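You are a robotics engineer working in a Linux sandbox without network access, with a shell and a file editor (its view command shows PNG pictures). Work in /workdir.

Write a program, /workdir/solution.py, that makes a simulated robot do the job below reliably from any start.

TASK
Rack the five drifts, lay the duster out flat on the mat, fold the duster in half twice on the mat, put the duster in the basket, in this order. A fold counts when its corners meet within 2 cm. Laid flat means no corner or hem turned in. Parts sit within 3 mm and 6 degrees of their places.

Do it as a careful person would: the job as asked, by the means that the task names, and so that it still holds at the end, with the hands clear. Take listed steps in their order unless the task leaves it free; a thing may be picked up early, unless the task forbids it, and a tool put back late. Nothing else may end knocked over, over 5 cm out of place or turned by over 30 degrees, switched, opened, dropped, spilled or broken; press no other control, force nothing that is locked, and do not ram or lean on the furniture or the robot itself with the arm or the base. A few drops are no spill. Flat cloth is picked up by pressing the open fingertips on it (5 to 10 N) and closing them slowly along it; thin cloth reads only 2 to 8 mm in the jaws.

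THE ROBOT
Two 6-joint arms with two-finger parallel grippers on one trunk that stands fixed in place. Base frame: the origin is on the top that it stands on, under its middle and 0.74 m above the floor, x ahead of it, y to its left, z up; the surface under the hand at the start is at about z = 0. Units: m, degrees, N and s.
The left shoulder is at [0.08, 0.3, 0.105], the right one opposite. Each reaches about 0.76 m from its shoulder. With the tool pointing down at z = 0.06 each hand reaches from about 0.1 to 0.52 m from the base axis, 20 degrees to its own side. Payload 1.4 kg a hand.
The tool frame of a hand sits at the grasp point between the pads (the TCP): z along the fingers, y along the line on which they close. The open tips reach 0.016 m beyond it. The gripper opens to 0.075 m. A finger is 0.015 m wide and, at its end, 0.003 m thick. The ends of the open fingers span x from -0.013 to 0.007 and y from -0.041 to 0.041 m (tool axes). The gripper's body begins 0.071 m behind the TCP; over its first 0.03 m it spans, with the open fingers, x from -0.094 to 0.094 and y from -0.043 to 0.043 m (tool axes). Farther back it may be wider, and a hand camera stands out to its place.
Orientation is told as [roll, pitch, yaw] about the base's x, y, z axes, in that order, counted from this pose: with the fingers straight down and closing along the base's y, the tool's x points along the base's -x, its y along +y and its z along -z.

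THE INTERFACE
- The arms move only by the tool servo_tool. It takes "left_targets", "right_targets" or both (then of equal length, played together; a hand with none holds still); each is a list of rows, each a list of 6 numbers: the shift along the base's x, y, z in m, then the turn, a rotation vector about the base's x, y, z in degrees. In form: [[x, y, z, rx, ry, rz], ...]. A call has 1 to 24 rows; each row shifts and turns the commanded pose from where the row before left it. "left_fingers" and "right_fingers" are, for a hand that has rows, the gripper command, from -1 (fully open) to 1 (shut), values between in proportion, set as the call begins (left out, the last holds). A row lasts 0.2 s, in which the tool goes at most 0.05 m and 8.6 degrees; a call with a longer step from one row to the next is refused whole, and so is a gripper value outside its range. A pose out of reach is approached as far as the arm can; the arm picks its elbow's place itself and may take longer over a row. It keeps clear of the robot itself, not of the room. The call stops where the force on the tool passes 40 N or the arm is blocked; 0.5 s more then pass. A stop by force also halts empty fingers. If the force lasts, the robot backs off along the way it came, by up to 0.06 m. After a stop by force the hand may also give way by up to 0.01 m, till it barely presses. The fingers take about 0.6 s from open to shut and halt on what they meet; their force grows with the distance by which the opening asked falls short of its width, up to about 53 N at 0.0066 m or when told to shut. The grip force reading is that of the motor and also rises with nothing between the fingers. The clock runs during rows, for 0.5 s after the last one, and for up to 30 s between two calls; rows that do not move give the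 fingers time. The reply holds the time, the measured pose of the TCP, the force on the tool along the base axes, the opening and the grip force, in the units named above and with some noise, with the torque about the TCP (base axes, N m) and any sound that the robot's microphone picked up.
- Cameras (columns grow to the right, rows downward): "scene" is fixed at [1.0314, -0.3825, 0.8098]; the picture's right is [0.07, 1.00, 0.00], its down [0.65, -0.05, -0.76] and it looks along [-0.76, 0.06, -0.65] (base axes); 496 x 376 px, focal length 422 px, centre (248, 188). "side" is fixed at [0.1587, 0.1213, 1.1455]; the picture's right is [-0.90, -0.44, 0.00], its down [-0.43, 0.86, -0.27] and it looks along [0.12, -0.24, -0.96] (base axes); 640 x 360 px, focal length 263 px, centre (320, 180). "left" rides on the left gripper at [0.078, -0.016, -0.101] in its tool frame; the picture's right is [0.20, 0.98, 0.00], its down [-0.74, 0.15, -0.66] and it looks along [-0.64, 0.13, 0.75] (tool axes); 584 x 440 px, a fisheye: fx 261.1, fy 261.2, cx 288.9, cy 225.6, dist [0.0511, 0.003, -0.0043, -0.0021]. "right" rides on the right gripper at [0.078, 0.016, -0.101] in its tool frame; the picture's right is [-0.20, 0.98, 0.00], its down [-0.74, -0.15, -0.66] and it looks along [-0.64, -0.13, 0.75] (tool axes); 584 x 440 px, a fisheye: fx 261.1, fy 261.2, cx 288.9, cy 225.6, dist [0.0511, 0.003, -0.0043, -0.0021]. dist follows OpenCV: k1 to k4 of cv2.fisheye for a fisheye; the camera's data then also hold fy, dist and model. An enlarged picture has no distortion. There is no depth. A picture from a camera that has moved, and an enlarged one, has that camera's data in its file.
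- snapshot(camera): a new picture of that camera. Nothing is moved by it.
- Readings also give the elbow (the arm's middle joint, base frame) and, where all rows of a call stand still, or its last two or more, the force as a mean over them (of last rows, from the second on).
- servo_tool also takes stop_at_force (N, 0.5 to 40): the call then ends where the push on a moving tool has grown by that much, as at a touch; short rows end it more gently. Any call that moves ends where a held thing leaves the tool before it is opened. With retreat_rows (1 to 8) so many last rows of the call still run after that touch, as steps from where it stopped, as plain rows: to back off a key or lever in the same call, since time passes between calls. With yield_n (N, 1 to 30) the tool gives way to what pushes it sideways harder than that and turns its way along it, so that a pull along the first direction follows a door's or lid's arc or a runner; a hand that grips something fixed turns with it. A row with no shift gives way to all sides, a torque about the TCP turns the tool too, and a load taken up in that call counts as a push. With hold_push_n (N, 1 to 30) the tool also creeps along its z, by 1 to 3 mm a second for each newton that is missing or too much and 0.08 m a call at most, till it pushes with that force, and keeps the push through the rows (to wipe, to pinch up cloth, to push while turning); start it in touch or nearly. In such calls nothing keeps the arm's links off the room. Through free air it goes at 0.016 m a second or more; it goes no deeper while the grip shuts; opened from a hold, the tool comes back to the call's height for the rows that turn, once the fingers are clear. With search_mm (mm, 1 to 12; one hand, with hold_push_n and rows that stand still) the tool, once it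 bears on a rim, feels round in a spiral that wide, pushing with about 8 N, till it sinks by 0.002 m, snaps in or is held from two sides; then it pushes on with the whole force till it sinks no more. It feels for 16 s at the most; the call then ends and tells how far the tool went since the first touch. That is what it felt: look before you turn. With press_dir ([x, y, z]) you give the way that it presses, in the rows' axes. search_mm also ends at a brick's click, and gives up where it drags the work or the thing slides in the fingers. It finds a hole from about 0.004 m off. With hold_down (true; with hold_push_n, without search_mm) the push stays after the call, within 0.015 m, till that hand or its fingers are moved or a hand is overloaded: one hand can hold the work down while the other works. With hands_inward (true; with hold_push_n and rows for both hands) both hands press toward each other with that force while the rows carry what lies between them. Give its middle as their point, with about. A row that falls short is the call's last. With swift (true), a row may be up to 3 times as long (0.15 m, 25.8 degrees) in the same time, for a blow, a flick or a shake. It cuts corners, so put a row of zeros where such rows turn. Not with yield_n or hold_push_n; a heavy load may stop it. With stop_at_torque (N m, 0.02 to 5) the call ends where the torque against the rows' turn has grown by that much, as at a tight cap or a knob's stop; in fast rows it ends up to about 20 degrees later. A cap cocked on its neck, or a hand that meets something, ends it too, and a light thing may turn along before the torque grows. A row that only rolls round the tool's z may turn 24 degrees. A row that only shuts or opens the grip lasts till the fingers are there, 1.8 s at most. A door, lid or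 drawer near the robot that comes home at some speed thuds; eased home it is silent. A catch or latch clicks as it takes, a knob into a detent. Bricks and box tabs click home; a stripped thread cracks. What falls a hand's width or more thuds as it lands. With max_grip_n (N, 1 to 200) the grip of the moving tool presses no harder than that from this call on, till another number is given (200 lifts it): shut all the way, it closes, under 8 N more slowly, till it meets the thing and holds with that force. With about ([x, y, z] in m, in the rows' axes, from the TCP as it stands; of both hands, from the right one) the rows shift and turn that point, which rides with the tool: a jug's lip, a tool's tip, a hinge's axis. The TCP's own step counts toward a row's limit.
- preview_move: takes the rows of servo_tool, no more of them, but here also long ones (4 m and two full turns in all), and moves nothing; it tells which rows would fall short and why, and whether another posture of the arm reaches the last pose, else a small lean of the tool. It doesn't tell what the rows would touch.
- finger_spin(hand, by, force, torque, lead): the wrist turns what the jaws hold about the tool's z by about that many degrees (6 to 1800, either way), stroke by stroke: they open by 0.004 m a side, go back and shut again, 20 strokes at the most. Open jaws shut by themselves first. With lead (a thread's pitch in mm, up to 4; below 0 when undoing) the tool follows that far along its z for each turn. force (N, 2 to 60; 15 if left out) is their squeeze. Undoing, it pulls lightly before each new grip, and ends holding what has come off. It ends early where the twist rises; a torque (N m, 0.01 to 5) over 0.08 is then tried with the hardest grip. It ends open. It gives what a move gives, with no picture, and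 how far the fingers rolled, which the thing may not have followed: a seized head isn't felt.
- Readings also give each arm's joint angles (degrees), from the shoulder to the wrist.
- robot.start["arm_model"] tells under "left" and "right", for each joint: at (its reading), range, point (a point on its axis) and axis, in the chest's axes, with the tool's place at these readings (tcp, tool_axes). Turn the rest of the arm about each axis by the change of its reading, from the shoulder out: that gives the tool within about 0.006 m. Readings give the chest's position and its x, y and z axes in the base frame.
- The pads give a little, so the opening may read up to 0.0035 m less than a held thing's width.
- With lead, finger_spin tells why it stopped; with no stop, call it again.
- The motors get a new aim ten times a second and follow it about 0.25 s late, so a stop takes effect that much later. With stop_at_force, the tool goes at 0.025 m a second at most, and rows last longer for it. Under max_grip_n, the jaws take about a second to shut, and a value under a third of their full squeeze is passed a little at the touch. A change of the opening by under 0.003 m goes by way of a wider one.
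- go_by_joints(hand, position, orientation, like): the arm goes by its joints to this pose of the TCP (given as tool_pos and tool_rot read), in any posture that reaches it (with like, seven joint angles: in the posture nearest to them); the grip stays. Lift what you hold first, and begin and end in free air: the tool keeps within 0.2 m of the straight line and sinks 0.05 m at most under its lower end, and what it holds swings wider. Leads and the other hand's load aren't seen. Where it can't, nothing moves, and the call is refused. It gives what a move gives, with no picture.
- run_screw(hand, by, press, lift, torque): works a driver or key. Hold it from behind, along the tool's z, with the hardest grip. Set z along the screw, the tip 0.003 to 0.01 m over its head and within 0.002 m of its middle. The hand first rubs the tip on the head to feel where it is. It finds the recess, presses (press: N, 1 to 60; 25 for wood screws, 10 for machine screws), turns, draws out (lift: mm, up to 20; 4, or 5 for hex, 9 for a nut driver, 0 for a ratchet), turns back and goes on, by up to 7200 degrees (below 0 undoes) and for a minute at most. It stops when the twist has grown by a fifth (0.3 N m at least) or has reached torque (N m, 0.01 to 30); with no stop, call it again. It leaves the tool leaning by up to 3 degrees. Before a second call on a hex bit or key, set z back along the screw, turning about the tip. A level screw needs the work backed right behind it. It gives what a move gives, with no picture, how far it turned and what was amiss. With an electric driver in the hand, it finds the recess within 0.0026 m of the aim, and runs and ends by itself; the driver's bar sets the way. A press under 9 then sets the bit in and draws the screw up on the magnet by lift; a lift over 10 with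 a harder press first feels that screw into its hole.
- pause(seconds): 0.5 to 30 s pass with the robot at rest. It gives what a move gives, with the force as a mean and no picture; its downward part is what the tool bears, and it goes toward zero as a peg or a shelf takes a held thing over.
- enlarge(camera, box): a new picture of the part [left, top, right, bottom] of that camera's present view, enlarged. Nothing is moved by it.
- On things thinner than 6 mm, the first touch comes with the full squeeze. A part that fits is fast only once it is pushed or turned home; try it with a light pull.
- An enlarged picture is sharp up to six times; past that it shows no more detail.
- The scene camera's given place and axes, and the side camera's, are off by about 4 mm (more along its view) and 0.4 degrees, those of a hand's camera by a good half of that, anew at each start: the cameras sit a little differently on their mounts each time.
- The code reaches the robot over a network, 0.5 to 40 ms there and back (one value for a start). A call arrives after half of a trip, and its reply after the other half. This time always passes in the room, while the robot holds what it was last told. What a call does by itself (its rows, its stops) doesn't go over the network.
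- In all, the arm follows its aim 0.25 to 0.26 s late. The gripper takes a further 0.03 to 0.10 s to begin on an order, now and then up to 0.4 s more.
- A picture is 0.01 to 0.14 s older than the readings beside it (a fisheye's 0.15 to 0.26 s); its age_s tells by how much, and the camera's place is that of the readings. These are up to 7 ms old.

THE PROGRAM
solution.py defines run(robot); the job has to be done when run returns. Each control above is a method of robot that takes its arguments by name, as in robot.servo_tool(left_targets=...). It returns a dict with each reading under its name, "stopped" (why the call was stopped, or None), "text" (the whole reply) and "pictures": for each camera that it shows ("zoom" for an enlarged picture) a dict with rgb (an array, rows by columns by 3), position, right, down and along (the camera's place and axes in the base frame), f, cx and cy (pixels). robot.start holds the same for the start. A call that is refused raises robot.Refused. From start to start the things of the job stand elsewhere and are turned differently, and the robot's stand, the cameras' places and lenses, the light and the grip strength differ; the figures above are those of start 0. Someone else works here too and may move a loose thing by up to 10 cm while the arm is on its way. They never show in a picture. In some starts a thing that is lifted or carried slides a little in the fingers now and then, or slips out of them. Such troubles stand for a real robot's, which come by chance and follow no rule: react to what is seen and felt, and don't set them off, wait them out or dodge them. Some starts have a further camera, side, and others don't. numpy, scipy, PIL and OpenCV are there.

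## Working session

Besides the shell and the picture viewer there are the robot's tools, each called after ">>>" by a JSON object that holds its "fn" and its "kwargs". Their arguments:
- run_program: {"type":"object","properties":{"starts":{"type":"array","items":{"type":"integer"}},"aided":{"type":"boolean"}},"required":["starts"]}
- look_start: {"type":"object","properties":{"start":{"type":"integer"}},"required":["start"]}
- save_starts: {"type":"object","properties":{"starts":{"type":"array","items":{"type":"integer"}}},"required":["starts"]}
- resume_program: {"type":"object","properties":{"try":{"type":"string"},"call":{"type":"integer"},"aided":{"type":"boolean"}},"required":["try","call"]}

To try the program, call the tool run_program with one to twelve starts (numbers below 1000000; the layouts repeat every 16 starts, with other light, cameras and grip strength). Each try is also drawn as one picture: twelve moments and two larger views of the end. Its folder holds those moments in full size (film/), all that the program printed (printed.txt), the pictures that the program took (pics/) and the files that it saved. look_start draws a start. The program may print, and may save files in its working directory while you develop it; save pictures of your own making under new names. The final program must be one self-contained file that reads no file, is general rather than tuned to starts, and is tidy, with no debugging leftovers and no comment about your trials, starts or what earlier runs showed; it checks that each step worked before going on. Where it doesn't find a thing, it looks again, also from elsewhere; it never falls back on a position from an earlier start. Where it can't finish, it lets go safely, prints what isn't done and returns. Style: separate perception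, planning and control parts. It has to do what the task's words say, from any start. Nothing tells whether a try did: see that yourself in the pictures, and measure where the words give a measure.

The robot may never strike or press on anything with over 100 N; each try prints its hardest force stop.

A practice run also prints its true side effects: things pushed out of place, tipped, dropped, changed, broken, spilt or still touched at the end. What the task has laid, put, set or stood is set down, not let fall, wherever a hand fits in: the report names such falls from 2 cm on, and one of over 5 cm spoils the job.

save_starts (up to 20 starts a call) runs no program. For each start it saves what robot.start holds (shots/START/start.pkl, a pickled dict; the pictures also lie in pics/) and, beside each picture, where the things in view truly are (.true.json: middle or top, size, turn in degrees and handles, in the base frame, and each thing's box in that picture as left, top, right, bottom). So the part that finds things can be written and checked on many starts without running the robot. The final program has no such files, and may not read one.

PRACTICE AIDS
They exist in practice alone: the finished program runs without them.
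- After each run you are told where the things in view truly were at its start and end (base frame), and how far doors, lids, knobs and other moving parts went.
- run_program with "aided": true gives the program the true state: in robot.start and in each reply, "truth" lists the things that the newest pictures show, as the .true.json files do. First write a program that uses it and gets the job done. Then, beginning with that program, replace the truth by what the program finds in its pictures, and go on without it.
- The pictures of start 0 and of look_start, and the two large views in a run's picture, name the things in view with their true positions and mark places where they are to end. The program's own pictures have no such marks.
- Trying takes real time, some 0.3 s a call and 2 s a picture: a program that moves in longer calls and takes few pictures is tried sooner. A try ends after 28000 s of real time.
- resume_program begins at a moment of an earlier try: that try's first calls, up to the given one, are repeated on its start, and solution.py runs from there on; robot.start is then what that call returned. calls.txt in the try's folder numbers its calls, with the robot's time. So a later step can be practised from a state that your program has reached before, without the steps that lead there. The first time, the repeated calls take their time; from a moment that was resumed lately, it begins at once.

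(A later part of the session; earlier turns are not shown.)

```bash
cd /workdir; ls; wc -l src/*.py exp/*.py
```

```text
__pycache__
dev.py
exp
fake.py
mk
mont.py
my
pics
runs
shots
solution.py
src
start0
  234 src/10_geometry.py
  128 src/20_views.py
  164 src/30_mat.py
   89 src/60_paths.py
  160 src/70_control.py
   55 exp/c1.py
   80 exp/c2.py
   41 exp/devlib.py
   37 exp/e1.py
    5 exp/e10.py
   22 exp/e2.py
   33 exp/e3.py
   21 exp/e4.py
   33 exp/e5.py
   21 exp/e6.py
   20 exp/e7.py
   22 exp/e8.py
   59 exp/e9.py
  169 exp/lib0.py
 1393 total
```

```bash
cd /workdir; cat src/10_geometry.py src/20_views.py
```

```text
"""Racks five bearing drifts, lays a duster flat, folds it twice and puts it in a basket.

The parts of this file, in order: geometry, perception, planning, control and the job itself.
Lengths are in metres and angles in degrees; places are in the robot's base frame.
"""
import copy
import itertools
from dataclasses import dataclass
from typing import NamedTuple

import cv2
import numpy as np
from scipy import ndimage
from scipy.optimize import least_squares
from scipy.spatial.transform import Rotation

# ======================================================================================
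# Geometry
# ======================================================================================

LEFT, RIGHT = HANDS = ("left", "right")
OTHER = {LEFT: RIGHT, RIGHT: LEFT}
UP = np.array([0.0, 0.0, 1.0])
FINGERS_DOWN = np.diag([-1.0, 1.0, -1.0])

FOOT = {LEFT: np.array([0.06, 0.3]), RIGHT: np.array([0.06, -0.3])}
MIRROR = {LEFT: -1.0, RIGHT: 1.0}
SHOULDER_OUT, SHOULDER_UP = 0.02, 0.105
UPPER_ARM, FOREARM, WRIST_LINK = 0.264, 0.2523, 0.074
FOREARM_CRANK = np.radians(13.77)
WRIST_IN_TOOL = np.array([-0.044, 0.0, -0.1663])
JOINT_LOW = np.array([-148.0, -88.0, 30.0, -88.0, 2.0, -118.0])
JOINT_HIGH = np.array([173.0, 118.0, 175.0, 88.0, 178.0, 118.0])
JAW_SPAN = 0.075
TIP = np.array([-0.002, 0.0, 0.016])


def unit(v):
    v = np.asarray(v, float)
    return v / np.maximum(np.linalg.norm(v, axis=-1, keepdims=True), 1e-12)


def length(v):
    return np.linalg.norm(v, axis=-1)


def dot(a, b):
    return np.sum(a * b, axis=-1)


def column(values):
    return np.asarray(values, float)[..., None]


def at_height(xy, z):
    """The point or points xy, put at height z."""
    xy = np.asarray(xy, float)
    return np.stack(np.broadcast_arrays(xy[..., 0], xy[..., 1], z), axis=-1)


def bearing(v):
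    return np.degrees(np.arctan2(np.asarray(v)[..., 1], np.asarray(v)[..., 0]))


def heading(angle):
    return np.stack([np.cos(np.radians(angle)), np.sin(np.radians(angle))], axis=-1)


def across(v):
    """The level vector or vectors v, turned a quarter turn to the left."""
    return np.stack([-v[..., 1], v[..., 0]], axis=-1)


def wrap(angle, period=360.0):
    return (angle + period / 2) % period - period / 2


def turn(rotvec):
    """The rotation matrix for a rotation vector, or for each of many."""
    rotvec = np.asarray(rotvec, float)
    return Rotation.from_rotvec(rotvec.reshape(-1, 3), degrees=True).as_matrix().reshape(rotvec.shape + (3,))


def turn_between(start, end):
    return Rotation.from_matrix(end @ np.swapaxes(start, -1, -2)).as_rotvec(degrees=True)


def leaning(lean, towards):
    """The turn that swings downward fingers by `lean` towards the bearing `towards`."""
    return turn(column(lean) * at_height(-across(heading(towards)), 0.0))


def attitude(yaw, lean=0.0):
    """Tool axes with a level closing line, the fingers leaning towards the bearing `yaw`."""
    return leaning(lean, yaw) @ turn(column(yaw) * UP) @ FINGERS_DOWN


def arm_bearing(hand, point):
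    return bearing(np.asarray(point)[..., :2] - FOOT[hand])


class Pose(NamedTuple):
    """A tool's place and its axes as columns; both may be stacks of many."""
    position: np.ndarray
    axes: np.ndarray

    @classmethod
    def placing(cls, local, point, axes):
        """The pose with these axes that puts the point `local` of the tool at `point`."""
        return cls(point - axes @ local, axes)

    @classmethod
    def stacked(cls, poses):
        return cls(*map(np.array, zip(*poses)))

    def item(self, index):
        return Pose(self.position[index], self.axes[index])

    def at(self, local):
        return self.position + self.axes @ local

    def to_local(self, points):
        return (points - self.position) @ self.axes

    def moved(self, shift):
        return Pose(self.position + shift, self.axes)

    def changed(self, step):
        """The pose after a step: a shift, then a rotation vector."""
        return Pose(self.position + step[..., :3], turn(step[..., 3:]) @ self.axes)

    def step_to(self, other):
        return np.concatenate([other.position - self.position, turn_between(self.axes, other.axes)], axis=-1)


@dataclass
class Frame:
    """A place and a turn on the table."""
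    centre: np.ndarray
    yaw: float

    def to_base(self, local):
        local = np.asarray(local, float)
        axis = heading(self.yaw)
        return self.centre + local[..., :1] * axis + local[..., 1:2] * across(axis)

    def to_local(self, points):
        axis = heading(self.yaw)
        return (np.asarray(points)[..., :2] - self.centre) @ np.stack([axis, across(axis)], axis=1)

    def corners(self, size):
        """The corners of a rectangle of this size, anticlockwise."""
        return self.to_base(np.array([[-1, -1], [1, -1], [1, 1], [-1, 1]]) * np.asarray(size) / 2)


def joint_angles(hand, pose):
    """The six joint angles for a tool pose; the elbow is straight where the arm is too short."""
    wrist, fingers = pose.at(WRIST_IN_TOOL), pose.axes[..., 2]
    out = at_height(unit(wrist[..., :2] - FOOT[hand]), 0.0)
    pitch = np.arctan2(dot(fingers, out), fingers[..., 2]) % (2 * np.pi)
    side = np.arcsin(np.clip(dot(fingers[..., :2], across(out)), -1, 1))
    r = length(wrist[..., :2] - FOOT[hand]) - SHOULDER_OUT - WRIST_LINK * np.sin(pitch)
    h = wrist[..., 2] - SHOULDER_UP - WRIST_LINK * np.cos(pitch)
    bend = np.arccos(np.clip((r * r + h * h - UPPER_ARM ** 2 - FOREARM ** 2) / (2 * UPPER_ARM * FOREARM), -1, 1))
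    shoulder = np.arctan2(r, h) - np.arctan2(FOREARM * np.sin(bend), UPPER_ARM + FOREARM * np.cos(bend))
    elbow = bend + FOREARM_CRANK
    unrolled = column(np.cos(pitch)) * out - column(np.sin(pitch)) * UP
    roll = np.arctan2(-dot(unrolled, pose.axes[..., 1]), dot(unrolled, pose.axes[..., 0]))
    sign = MIRROR[hand]
    angles = (sign * np.radians(bearing(out)), shoulder, elbow, pitch - shoulder - elbow,
              np.pi / 2 - sign * side, sign * roll)
    return np.degrees(np.stack(angles, axis=-1))


def arm_shape(hand, angles):
    """For six joint angles: the shoulder, the elbow and two points of the wrist, and the tool's pose."""
    sign = MIRROR[hand]
    out = at_height(heading(sign * np.asarray(angles)[..., 0]), 0.0)
    _, shoulder, elbow, nod, side, roll = column(np.moveaxis(np.radians(angles), -1, 0))
    pitch, side = shoulder + elbow + nod, sign * (np.pi / 2 - side)
    points = [at_height(FOOT[hand], SHOULDER_UP) + SHOULDER_OUT * out]
    for link, slope in ((UPPER_ARM, shoulder), (FOREARM, shoulder + elbow - FOREARM_CRANK), (WRIST_LINK, pitch)):
        points.append(points[-1] + link * (np.sin(slope) * out + np.cos(slope) * UP))
    z = np.cos(side) * unit(points[3] - points[2]) + np.sin(side) * at_height(across(out), 0.0)
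    unrolled = np.cos(pitch) * out - np.sin(pitch) * UP
    x = np.cos(roll) * unrolled + np.sin(sign * roll) * np.cross(z, unrolled)
    return points, Pose.placing(WRIST_IN_TOOL, points[3], np.stack([x, np.cross(z, x), z], axis=-1))


def tool_pose(hand, angles):
    return arm_shape(hand, angles)[1]


def jacobian(hand, angles):
    """The tool's step for a degree of each joint, as columns."""
    return 100 * tool_pose(hand, angles).step_to(tool_pose(hand, angles + 0.01 * np.eye(6))).T


def joint_room(hand, pose):
    """How far the joint nearest to its end is from it; below zero for a pose out of reach."""
    angles = joint_angles(hand, pose)
    return np.minimum(angles - JOINT_LOW, JOINT_HIGH - angles).min(axis=-1)


HAND_BALLS = np.array([[0.09, 0.0, -0.116, 0.042], [0.03, 0.0, -0.145, 0.02], [-0.044, 0.0, -0.14, 0.04],
                       *([x, y, -0.085, 0.032] for x in (-0.074, -0.02) for y in (-0.03, 0.03)),
                       [-0.03, 0.0, -0.035, 0.03], [0.0, 0.0, 0.0, 0.02]])
ARM_RADIUS = 0.037
TRUNK_BALLS = np.array([[0.0, 0.0, 0.02, 0.055], *([0.0, 0.0, z, 0.035] for z in np.arange(0.08, 0.6, 0.05))])


def balls_of(hand, pose):
    """Balls (x, y, z, radius) that cover the foot with the upper arm, the forearm with the wrist, and the hand."""
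    points = arm_shape(hand, joint_angles(hand, pose))[0]
    points = [np.broadcast_to(at_height(FOOT[hand], 0.02), points[0].shape)] + points
    links = [np.linspace(a, b, count, axis=-2) for a, b, count in zip(points, points[1:], (3, 8, 6, 2))]
    upper, lower = (np.insert(np.concatenate(links[i:i + 2], axis=-2), 3, ARM_RADIUS, axis=-1) for i in (0, 2))
    gripper = np.stack([np.insert(pose.at(ball[:3]), 3, ball[3], axis=-1) for ball in HAND_BALLS], axis=-2)
    return upper, lower, gripper


def gap_between(balls, others):
    a, b = balls[..., :, None, :], others[..., None, :, :]
    return (length(a[..., :3] - b[..., :3]) - a[..., 3] - b[..., 3]).min(axis=(-1, -2))


def gap_to_body(hand, pose):
    """The room between a hand and its own upper arm, or between the arm and the trunk."""
    upper, lower, gripper = balls_of(hand, pose)
    return np.minimum(gap_between(upper, gripper), gap_between(np.concatenate([lower, gripper], axis=-2), TRUNK_BALLS))


def gap_between_arms(poses):
    return gap_between(*(np.concatenate(balls_of(hand, poses[hand]), axis=-2) for hand in HANDS))

# ======================================================================================
# Perception: pictures
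# ======================================================================================


def box_points(xs, ys, zs):
    return np.array(list(itertools.product(xs, ys, zs)), float)


def hand_parts(opening):
    """Corner points of the gripper's convex parts, in tool axes."""
    finger = np.vstack([box_points((-0.008, 0.004), (0.0, 0.003), (0.017,)),
                        box_points((-0.085, 0.012), (0.0, 0.025), (-0.064,))]) + [0, opening / 2, 0]
    return [finger, finger * [1, -1, 1],
            box_points((-0.094, 0.002), (-0.066, 0.066), (-0.066, -0.1)),
            box_points((-0.078, -0.01), (-0.034, 0.034), (-0.1, -0.2))]


@dataclass
class Chart:
    """A grid of square cells on the table: rows grow with x, columns with y."""
    low: np.ndarray
    high: np.ndarray
    cell: float

    def places(self):
        xs, ys = (np.arange(self.low[i], self.high[i], self.cell) for i in (0, 1))
        return np.stack(np.meshgrid(xs, ys, indexing="ij"), axis=-1)

    def place(self, pixels):
        return self.low + np.asarray(pixels, float)[..., ::-1] * self.cell

    def pixel(self, places):
        return ((np.asarray(places)[..., :2] - self.low) / self.cell)[..., ::-1]


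def read_at(image, pixels):
    """The values of an image at pixels [..., (column, row)]; zero outside it."""
    shape = pixels.shape[:-1]
    grid = np.ascontiguousarray(pixels, np.float32).reshape(shape[0] if shape else 1, -1, 2)
    return cv2.remap(image.astype(np.float32), grid, None, cv2.INTER_LINEAR).reshape(shape + image.shape[2:])


class View:
    """A picture with its camera's geometry."""

    def __init__(self, picture):
        self.rgb = np.asarray(picture["rgb"], np.float32)
        self.position = np.array(picture["position"], float)
        axes = np.stack([picture["right"], picture["down"], picture["along"]], axis=1)
        self.axes = Rotation.from_matrix(axes).as_matrix()
        self.focal = np.array([picture["f"], picture.get("fy", picture["f"])])
        self.centre = np.array([picture["cx"], picture["cy"]]) - 0.5
        self.fisheye = picture.get("model") == "fisheye"
        self.clear = np.ones(self.rgb.shape[:2], np.uint8)
        self.off_axis = np.linspace(0.0, 1.5, 1501)
        if self.fisheye:
            self.radii = self.off_axis * np.polyval([*picture["dist"][::-1], 1.0], self.off_axis ** 2)
            rows, columns = np.indices(self.clear.shape)
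            self.clear[np.hypot(columns - self.centre[0], rows - self.centre[1]) > 1.1 * self.focal[0]] = 0
        else:
            self.radii = np.tan(self.off_axis)

    def project(self, points):
        local = (np.asarray(points) - self.position) @ self.axes
        radius = np.interp(np.arctan2(length(local[..., :2]), local[..., 2]), self.off_axis, self.radii)
        return self.centre + self.focal * unit(local[..., :2]) * np.asarray(radius)[..., None]

    def rays(self, pixels):
        flat = (np.asarray(pixels, float) - self.centre) / self.focal
        angle = np.asarray(np.interp(length(flat), self.radii, self.off_axis))[..., None]
        return np.concatenate([unit(flat) * np.sin(angle), np.cos(angle)], axis=-1) @ self.axes.T

    def on_level(self, pixels, z):
        """Where the rays through these pixels meet the level z."""
        return meet_level(self.position, self.rays(pixels), z)

    def look_up(self, points):
        """The colours at these points, and whether the picture shows them."""
        pixels = self.project(points)
        return read_at(self.rgb, pixels), read_at(self.clear, pixels) > 0.99

    def hide(self, parts, margin=4):
        """Marks what these convex bodies, each given by its corner points, cover in the picture."""
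        share = np.linspace(0, 1, 5)[:, None, None, None]
        for corners in parts:
            points = (share * corners[:, None] + (1 - share) * corners[None]).reshape(-1, 3)
            points = points[unit(points - self.position) @ self.axes[:, 2] > 0.1]
            if len(points) > 2:
                hull = cv2.convexHull(self.project(points).round().astype(np.int32))
                cv2.fillConvexPoly(self.clear, hull, 0)
                cv2.polylines(self.clear, [hull], True, 0, 2 * margin)

    def camera_after(self, step, pivot):
        """The camera's place and axes after a step that turns about `pivot`."""
        rotation = turn(step[3:])
        return pivot + step[:3] + rotation @ (self.position - pivot), rotation @ self.axes


def meet_level(origin, rays, z):
    return origin[:2] + rays[..., :2] * ((z - origin[2]) / np.minimum(rays[..., 2:], -1e-3))


def greenness(rgb):
    return (rgb[..., 1] - rgb[..., 0]) / (rgb[..., 1] + rgb[..., 0] + 8.0)


def yellowness(rgb):
    return (rgb[..., 0] - rgb[..., 2]) / (rgb[..., 0] + rgb[..., 2] + 8.0)


def arm_parts(hand, pose, opening):
    """Corner points of convex bodies that cover an arm with its hand, in the base frame."""
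    angles = joint_angles(hand, pose)
    joints = [at_height(FOOT[hand], 0.035)] + arm_shape(hand, angles)[0]
    cube = ARM_RADIUS * box_points((-1, 1), (-1, 1), (-1, 1)) @ turn(MIRROR[hand] * angles[0] * UP).T
    return ([pose.position + corners @ pose.axes.T for corners in hand_parts(opening)]
            + [np.vstack([a + cube, b + cube]) for a, b in zip(joints, joints[1:])])


def peak_offsets(scores, offsets):
    """For each row of scores, the offset of its peak (between samples) and the peak's height."""
    best = np.clip(scores.argmax(axis=1), 1, scores.shape[1] - 2)
    before, top, after = (scores[np.arange(len(scores)), best + i] for i in (-1, 0, 1))
    between = np.clip(0.5 * (after - before) / np.maximum(2 * top - before - after, 1e-9), -1, 1)
    return offsets[best] + between * (offsets[1] - offsets[0]), top
```

```bash
cd /workdir; cat src/30_mat.py src/60_paths.py src/70_control.py
```

```text
# ======================================================================================
# Perception: the mat and the rack's plate, to whose edges all pictures are tied
# ======================================================================================

MAT_TOP = 0.003


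def is_table(rgb):
    return greenness(rgb) > 0.1


def is_grey(rgb):
    return (np.abs(greenness(rgb)) < 0.07) & (np.abs(yellowness(rgb)) < 0.16)


def is_wood(rgb):
    return (greenness(rgb) < -0.05) & (yellowness(rgb) > 0.18)


@dataclass
class Slab:
    """A flat rectangular thing that is fixed on the table."""
    size: np.ndarray
    top: float
    has_colour: callable
    frame: Frame = None

    def beyond(self, points):
        """How far these points lie outside; below zero for points on the slab."""
        return (np.abs(self.frame.to_local(points)) - self.size / 2).max(axis=-1)

    def edge_marks(self, view, search):
        """Finds the edge within `search` of where it is expected: pixels, points on it, outward normals."""
        points, normals = rectangle_rim(self.frame, self.size)
        points = at_height(points, np.where(dot(view.position[:2] - points, normals) > 0, 0.0, self.top))
        offsets = np.arange(-search - 0.004, search + 0.004, 0.0005)
        outward = at_height(normals, 0.0)
        rgb, shown = view.look_up(points[:, None] + column(offsets) * outward[:, None])
        fits = np.roll(self.has_colour(rgb) & shown, 8, axis=1) & np.roll(is_table(rgb) & shown, -8, axis=1)
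        fits[:, :8] = fits[:, -8:] = False
        rise = ndimage.gaussian_filter1d(rgb[..., 1] - rgb[..., 0], 2.0, axis=1, order=1)
        offset, strength = peak_offsets(np.where(fits, rise, 0.0), offsets)
        good = strength > 0.6
        return view.project(points + column(offset) * outward)[good], points[good], normals[good]


def rectangle_rim(frame, size, count=24):
    """Points along a rectangle's sides, and the outward normals there."""
    corners = frame.corners(size)
    sides = np.roll(corners, -1, axis=0) - corners
    share = column(np.linspace(0.04, 0.96, count))
    return (corners[:, None] + share * sides[:, None]).reshape(-1, 2), np.repeat(-across(unit(sides)), count, axis=0)


def edge_gaps(origin, rays, points, normals):
    """How far outside the edges through `points` these rays pass."""
    return dot(meet_level(origin, rays, points[:, 2:]) - points[:, :2], normals)


def find_slab(view, slab, chart):
    """Sets the slab's frame to where this picture shows it within the chart. Returns the slab, or None."""
    rgb, shown = view.look_up(at_height(chart.places(), slab.top))
    evidence = (slab.has_colour(rgb) & shown).astype(np.float32) - (is_table(rgb) & shown)
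    reach = chart.cell * np.ceil(length(slab.size) / 2 / chart.cell + 7)
    window = Chart(np.full(2, -reach), np.full(2, reach + chart.cell / 2), chart.cell).places()
    candidates = []
    for yaw in range(-90, 90, 5):
        slab.frame = Frame(np.zeros(2), yaw)
        inner, outer = (np.abs(slab.beyond(window) / chart.cell - middle) < 2.4 for middle in (-2.4, 2.4))
        score = cv2.filter2D(evidence, -1, inner / inner.sum() - outer / outer.sum(), borderType=cv2.BORDER_CONSTANT)
        _, top, _, pixel = cv2.minMaxLoc(score)
        candidates.append((top, Frame(chart.place(pixel), float(yaw))))
    top, slab.frame = max(candidates, key=lambda candidate: candidate[0])
    for search in (5 * chart.cell, 1.6 * chart.cell):
        pixels, points, normals = slab.edge_marks(view, search)
        if top < 0.7 or len(pixels) < 20:
            return None
        gaps = edge_gaps(view.position, view.rays(pixels), points, normals)
        slopes = np.column_stack([normals, dot(across(points[:, :2] - slab.frame.centre), normals), np.ones(len(gaps))])
        fit = least_squares(lambda x: np.append(slopes @ x - gaps, x[3]), np.zeros(4), loss="soft_l1", f_scale=0.002).x
        slab.frame = Frame(slab.frame.centre + fit[:2], slab.frame.yaw + np.degrees(fit[2]))
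    return slab


def find_mat(view):
    mat = Slab(np.array([0.42, 0.45]), MAT_TOP, is_grey)
    return find_slab(view, mat, Chart(np.array([-0.15, -0.85]), np.array([0.6, 0.45]), 0.005))


def tie(view, slabs, pivot, guess, spread):
    """Corrects a view's pose by the edges of the slabs.

    The correction is a step about `pivot`, expected to be `guess` with the covariance `spread`.
    Returns the step found and its covariance.
    """
    as_read = copy.copy(view)
    root = np.linalg.cholesky(spread)
    x, doubt = np.zeros(6), np.eye(6)
    rounds = ((0.045, 5.0), (0.014, 2.0), (0.004, 1.0))
    for search, scale in rounds[0 if np.diag(spread)[3:].max() > 1.0 else 1:]:
        view.position, view.axes = as_read.camera_after(guess + root @ x, pivot)
        pixels, points, normals = map(np.concatenate, zip(*(slab.edge_marks(view, search) for slab in slabs)))
        if len(pixels) < 8:
            x, doubt = np.zeros(6), np.eye(6)
            break
        rays = view.rays(pixels) @ view.axes
        along, outward = (view.project(points + at_height(0.001 * way, 0.0)) - view.project(points)
                          for way in (across(normals), normals))
        weight = 2000 * np.minimum(np.abs(dot(outward, across(unit(along)))), 1.0)

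        def misfit(x):
            position, axes = as_read.camera_after(guess + root @ x, pivot)
            gaps = weight * edge_gaps(position, rays @ axes.T, points, normals)
            return np.append(np.sign(gaps) * scale * np.sqrt(np.log1p((gaps / scale) ** 2)), x)

        fit = least_squares(misfit, x, method="lm", max_nfev=150)
        x, doubt = fit.x, np.linalg.inv(0.25 * fit.jac.T @ fit.jac + 0.75 * np.eye(6))
    view.position, view.axes = as_read.camera_after(guess + root @ x, pivot)
    return guess + root @ x, root @ doubt @ root.T


class ArmError:
    """A Kalman filter for the difference between an arm's readings and its true pose.

    Its values: the play of each joint, the offset of each joint, the sag of three joints,
    the shift of the foot, and the shift and turn of the hand's camera on its mount.
    """
    DOUBT = np.array([0.25, 0.25, 0.25, 0.3, 0.4, 0.3] + [1.0, 1.3, 1.3, 3.0, 3.0, 3.0] + [3.0, 3.0, 1.0]
                     + [0.01] * 3 + [0.002] * 3 + [0.25] * 3)

    def __init__(self, hand):
        self.hand = hand
        self.values = np.zeros(len(self.DOUBT))
        self.spread = np.diag(self.DOUBT ** 2)

    def effects(self, read):
        """The step of the tool's camera for a unit of each value, as columns."""
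        angles = joint_angles(self.hand, read)
        joints = jacobian(self.hand, angles)
        points = np.array(arm_shape(self.hand, angles)[0])
        load, shoulder, elbow = length(np.array([(points[3] + read.position) / 2, *points[:2]])[:, :2] - FOOT[self.hand])
        sag = joints[:, 1:4] * [load - shoulder, load - elbow, np.sin(np.radians(angles[1:4].sum()))]
        return np.hstack([joints, joints, sag, np.eye(6, 3), np.kron(np.eye(2), read.axes)])

    def of_tool(self, read):
        """The step from a tool pose as it is read to the true one."""
        return self.effects(read)[:, :-6] @ self.values[:-6]

    def forget_play(self, travel):
        """Accounts for the joints having moved by `travel`."""
        kept = np.append(np.exp(-travel / 4.0), np.ones(len(self.DOUBT) - 6))
        self.values *= kept
        self.spread = np.outer(kept, kept) * self.spread + np.diag((1 - kept ** 2) * self.DOUBT ** 2)

    def learn(self, view, read, slabs):
        """Corrects a view of the hand's camera, and learns from the correction."""
        effects = self.effects(read)
        guess, spread = effects @ self.values, effects @ self.spread @ effects.T
        step, left_over = tie(view, slabs, read.position, guess, spread)
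        gain = self.spread @ effects.T @ np.linalg.inv(spread)
        self.values = self.values + gain @ (step - guess)
        self.spread = self.spread - gain @ (spread - left_over) @ gain.T


# ======================================================================================
# Planning: paths
# ======================================================================================

JOINT_SPARE = 7.0
BODY_SPARE, ARM_SPARE = 0.022, 0.035
SWING_POSES = 12


def hardship(hand, poses):
    """Zero for poses that the arm takes with room to spare; grows with what is missing."""
    return (np.maximum(JOINT_SPARE - joint_room(hand, poses), 0.0)
            + 400 * np.maximum(BODY_SPARE - gap_to_body(hand, poses), 0.0))


def holding_pose(hand, tip, axes):
    """The pose that puts the fingertips at `tip`, as near to the given axes as the arm can take it."""
    lean, towards, twist = box_points(range(0, 90, 6), range(0, 360, 30), range(-90, 91, 15)).T
    options = Pose.placing(TIP, tip, leaning(lean, towards + arm_bearing(hand, tip)) @ turn(column(twist) * UP) @ axes)
    return options.item(np.argmin(30 * hardship(hand, options) + lean + 0.7 * np.abs(twist)))


def within_reach(hand, pose):
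    """The pose with the fingers leant away from the shoulder, no more than the arm needs to get there."""
    options = Pose.placing(TIP, pose.at(TIP), leaning(np.arange(100.0), arm_bearing(hand, pose.position)) @ pose.axes)
    return options.item(np.minimum(joint_room(hand, options), JOINT_SPARE - 1).argmax())


def straight(hand, *poses, count=8):
    """Poses along the straight lines from the first pose through the others."""
    return [within_reach(hand, start.changed(share * start.step_to(end)))
            for start, end in zip(poses, poses[1:]) for share in np.arange(1, count + 1) / count]


def swing(hand, start, end, other):
    """Poses along a curve of the joints from start to end that keeps clear of the body and the other arm.

    `other` is the pose of the other hand. The fingertips stay as high as at the lower end.
    """
    first, last = joint_angles(hand, start), joint_angles(hand, end)
    floor = min(start.at(TIP)[2], end.at(TIP)[2]) - 0.005
    share = column(np.linspace(0, 1, SWING_POSES + 1)[1:-1])
    bows = np.random.default_rng(0).normal(size=(200, 1, 6)) * np.linspace(0, 50, 200)[:, None, None]
    for tried in (bows[:1], bows):
        courses = first + share * (last - first) + 4 * share * (1 - share) * tried
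        poses = tool_pose(hand, np.clip(courses, JOINT_LOW + JOINT_SPARE, JOINT_HIGH - JOINT_SPARE))
        room = np.min([gap_to_body(hand, poses) - BODY_SPARE, poses.at(TIP)[..., 2] - floor,
                       gap_between_arms({hand: poses, OTHER[hand]: other}) - ARM_SPARE], axis=0)
        missing = np.maximum(-room, 0.0).sum(axis=1)
        if missing[0] < 0.005:
            break
    best = np.argmin(3000 * missing + length(tried[:, 0]))
    return [poses.item((best, i)) for i in range(len(share))] + [end]


def swings(starts, goals):
    """Moves, each a path for one hand or both, that take the hands from `starts` to `goals` without meeting."""
    plans = []
    for order in itertools.permutations(goals):
        poses, paths, room = dict(starts), {}, ARM_SPARE
        for hand in order:
            paths[hand] = swing(hand, starts[hand], goals[hand], poses[OTHER[hand]])
            room = min(room, gap_between_arms({**poses, hand: Pose.stacked(paths[hand])}).min())
            poses[hand] = goals[hand]
        if len(paths) == 1 or gap_between_arms({hand: Pose.stacked(paths[hand]) for hand in HANDS}).min() > ARM_SPARE:
            return [paths]
        plans.append((room, [{hand: paths[hand]} for hand in order]))
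    return max(plans, key=lambda plan: plan[0])[1]


def timed(courses, speed):
    """For each hand's course of joint angles, the angles after each row of a move that starts and ends gently."""
    def resampled(course, shares):
        return np.stack([np.interp(shares, np.linspace(0, 1, len(course)), joint) for joint in course.T], axis=1)

    shares = np.linspace(0, 1, 200)
    times = []
    for hand, course in courses.items():
        angles = resampled(course, shares)
        steps = tool_pose(hand, angles[:-1]).step_to(tool_pose(hand, angles[1:]))
        times += [length(steps[:, :3]) / speed, length(steps[:, 3:]) / 40.0, np.abs(np.diff(angles, axis=0)).max(axis=1) / 60.0]
    clock = np.append(0.0, np.cumsum(np.max(times, axis=0) + 1e-6))
    for count in itertools.count(2):
        pace = np.minimum(np.minimum(np.arange(1, count + 1) / 2, np.arange(count, 0, -1) ** 1.5 / 8), 1.0)
        if 0.2 * pace.sum() >= clock[-1]:
            moments = np.interp(np.cumsum(pace) / pace.sum() * clock[-1], clock, shares)
            return {hand: resampled(course, moments) for hand, course in courses.items()}


# ======================================================================================
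# Control
# ======================================================================================

FAST, SLOW, CREEP = 0.2, 0.1, 0.03
TRAVEL_HEIGHT = 0.1
JOINT_LAG = np.array([0.35, 1.15, 1.15, 1.1, 0.8, 0.8])


class Arm:
    """One arm: what it reads, where it truly is, and how far friction keeps each joint behind its command."""

    def __init__(self, hand, reply):
        self.hand = hand
        self.error = ArmError(hand)
        self.lag = JOINT_LAG.copy()
        self.lead = np.zeros(6)
        self.take_readings(reply)

    def take_readings(self, reply):
        axes = Rotation.from_euler("xyz", reply[f"{self.hand}_tool_rot"], degrees=True).as_matrix() @ FINGERS_DOWN
        self.read = Pose(np.array(reply[f"{self.hand}_tool_pos"]), axes)
        self.angles = joint_angles(self.hand, self.read)
        self.opening = reply[f"{self.hand}_grip_width"]

    @property
    def pose(self):
        return self.read.changed(self.error.of_tool(self.read))

    def angles_for(self, pose):
        """What the joints read when the tool truly is at this pose."""
        read = pose
        for _ in range(3):
            read = pose.changed(-self.error.of_tool(read))
        return np.clip(joint_angles(self.hand, read), JOINT_LOW + [2, 2, -8, 2, 2, 2], JOINT_HIGH - 3)

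    def commands_for(self, course):
        """The joint commands, from the present one on, that lead the joints along a course in spite of friction."""
        lead, commands = self.lead, [self.angles + self.lead]
        for angles, change in zip(course, np.diff(course, axis=0, prepend=[self.angles])):
            lead = np.clip(lead + 60 * change * np.abs(change), -self.lag, self.lag)
            commands.append(angles + lead)
        return np.array(commands)

    def note_move(self, reply, commands, free):
        """Takes in the reply to these commands; a move through free air shows how great the lags are."""
        before, lead_before = self.angles, self.lead
        self.take_readings(reply)
        self.error.forget_play(np.abs(self.angles - before))
        lead = np.zeros(6) if reply["stopped"] else commands[-1] - self.angles
        if free:
            turned_back = (lead * lead_before < -0.2 * self.lag ** 2) & ((self.angles - before) * lead > 0.1 * self.lag)
            self.lag = np.clip(self.lag + 0.4 * turned_back * (np.abs(lead) - self.lag), 0.6 * JOINT_LAG, 1.4 * JOINT_LAG)
        self.lead = np.clip(lead, -self.lag, self.lag)


class Rig:
    """The robot, moved in true poses and giving pictures that are tied to the table."""

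    def __init__(self, robot):
        self.robot = robot
        self.arms = {hand: Arm(hand, robot.start) for hand in HANDS}
        self.fixed = {name: View(picture) for name, picture in robot.start["pictures"].items() if name not in HANDS}
        self.slabs = []

    def pose(self, hand):
        return self.arms[hand].pose

    def opening(self, hand):
        return self.arms[hand].opening

    def servo(self, rows, opening, **options):
        for hand in rows:
            options[f"{hand}_targets"] = np.asarray(rows[hand], float).tolist()
            if opening is not None:
                options[f"{hand}_fingers"] = float(np.clip(1 - 2 * opening / JAW_SPAN, -1, 1))
        return self.robot.servo_tool(**options)

    def move(self, paths, speed=FAST, opening=None, free=True, **options):
        """Takes each hand through its poses. Returns whether the move ran to its end."""
        courses = {hand: np.array([self.arms[hand].angles, *map(self.arms[hand].angles_for, path)])
                   for hand, path in paths.items()}
        commands = {hand: self.arms[hand].commands_for(course) for hand, course in timed(courses, speed).items()}
        commands = in_short_rows(commands)
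        for first in range(0, len(next(iter(commands.values()))) - 1, 24):
            part = {hand: angles[first:first + 25] for hand, angles in commands.items()}
            reply = self.servo({hand: rows_along(hand, angles) for hand, angles in part.items()}, opening, **options)
            for hand, angles in part.items():
                self.arms[hand].note_move(reply, angles, free)
            if reply["stopped"] or any(np.abs(part[hand][-1] - self.arms[hand].angles).max() > 8 for hand in part):
                return False
        return True

    def line(self, goals, speed=SLOW, **options):
        """Takes the hands straight to their goals."""
        return self.move({hand: straight(hand, self.pose(hand), goal) for hand, goal in goals.items()}, speed, **options)

    def travel(self, goals, opening=None):
        """Takes the hands to their goals, over all that lies on the table."""
        def raised(poses):
            return {hand: within_reach(hand, pose.moved(max(TRAVEL_HEIGHT - pose.at(TIP)[2], 0.0) * UP))
                    for hand, pose in poses.items()}

        now = {hand: self.pose(hand) for hand in HANDS}
        above_now, above_goals = raised({hand: now[hand] for hand in goals}), raised(goals)
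        return all(self.move({hand: straight(hand, now[hand], above_now[hand], count=3) + path
                              + straight(hand, above_goals[hand], goals[hand], count=3)
                              for hand, path in paths.items()}, opening=opening)
                   for paths in swings({**now, **above_now}, above_goals))

    def settle(self, goals, within=0.002, tries=3):
        """Corrects what is left between the hands, in free air, and their goals."""
        for _ in range(tries):
            off = {hand: [goal] for hand, goal in goals.items() if length(goal.at(TIP) - self.pose(hand).at(TIP)) > within}
            if not off:
                break
            self.move(off, CREEP)

    def hold(self, hands, rows=1, opening=None, **options):
        """Keeps the hands' commands as they are for some rows, as for the fingers to move."""
        reply = self.servo({hand: np.zeros((rows, 6)) for hand in hands}, opening, **options)
        for hand in hands:
            self.arms[hand].take_readings(reply)

    def view(self, camera, picture):
        view = View(picture)
        for hand, arm in self.arms.items():
            view.hide(arm_parts(hand, arm.read if hand == camera else arm.pose, arm.opening))
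        if self.slabs and camera in HANDS:
            self.arms[camera].error.learn(view, self.arms[camera].read, self.slabs)
        elif self.slabs:
            tie(view, self.slabs, view.position, np.zeros(6), np.diag(np.repeat([0.006, 0.5], 3) ** 2))
        return view

    def look(self, hand):
        return self.view(hand, self.robot.snapshot(camera=hand)["pictures"][hand])

    def look_closer(self, camera, point, radius):
        """An enlarged view from a fixed camera of what lies within `radius` of a point."""
        whole = self.fixed[camera]
        size = np.array(whole.clear.shape[::-1])
        pixels = whole.project(point + radius * box_points((-1, 1), (-1, 1), (0,)))
        half = min((np.ptp(pixels, axis=0) / size).max(), 1.0) * size / 2
        middle = np.clip((pixels.min(axis=0) + pixels.max(axis=0)) / 2, half, size - half)
        box = np.append(middle - half, middle + half).round().astype(int).tolist()
        return self.view(camera, self.robot.enlarge(camera=camera, box=box)["pictures"]["zoom"])


def rows_along(hand, angles):
    return tool_pose(hand, angles[:-1]).step_to(tool_pose(hand, angles[1:]))


def in_short_rows(commands):
    """Each hand's joint commands, with more put in wherever a row would be too long for the robot."""
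    rows = np.array([rows_along(hand, angles) for hand, angles in commands.items()])
    pieces = 1 + np.maximum(length(rows[..., :3]) / 0.049, length(rows[..., 3:]) / 8.4).max(axis=0).astype(int)
    return {hand: np.vstack([angles[:1], *(np.linspace(a, b, n + 1)[1:] for a, b, n in zip(angles, angles[1:], pieces))])
            for hand, angles in commands.items()}
```

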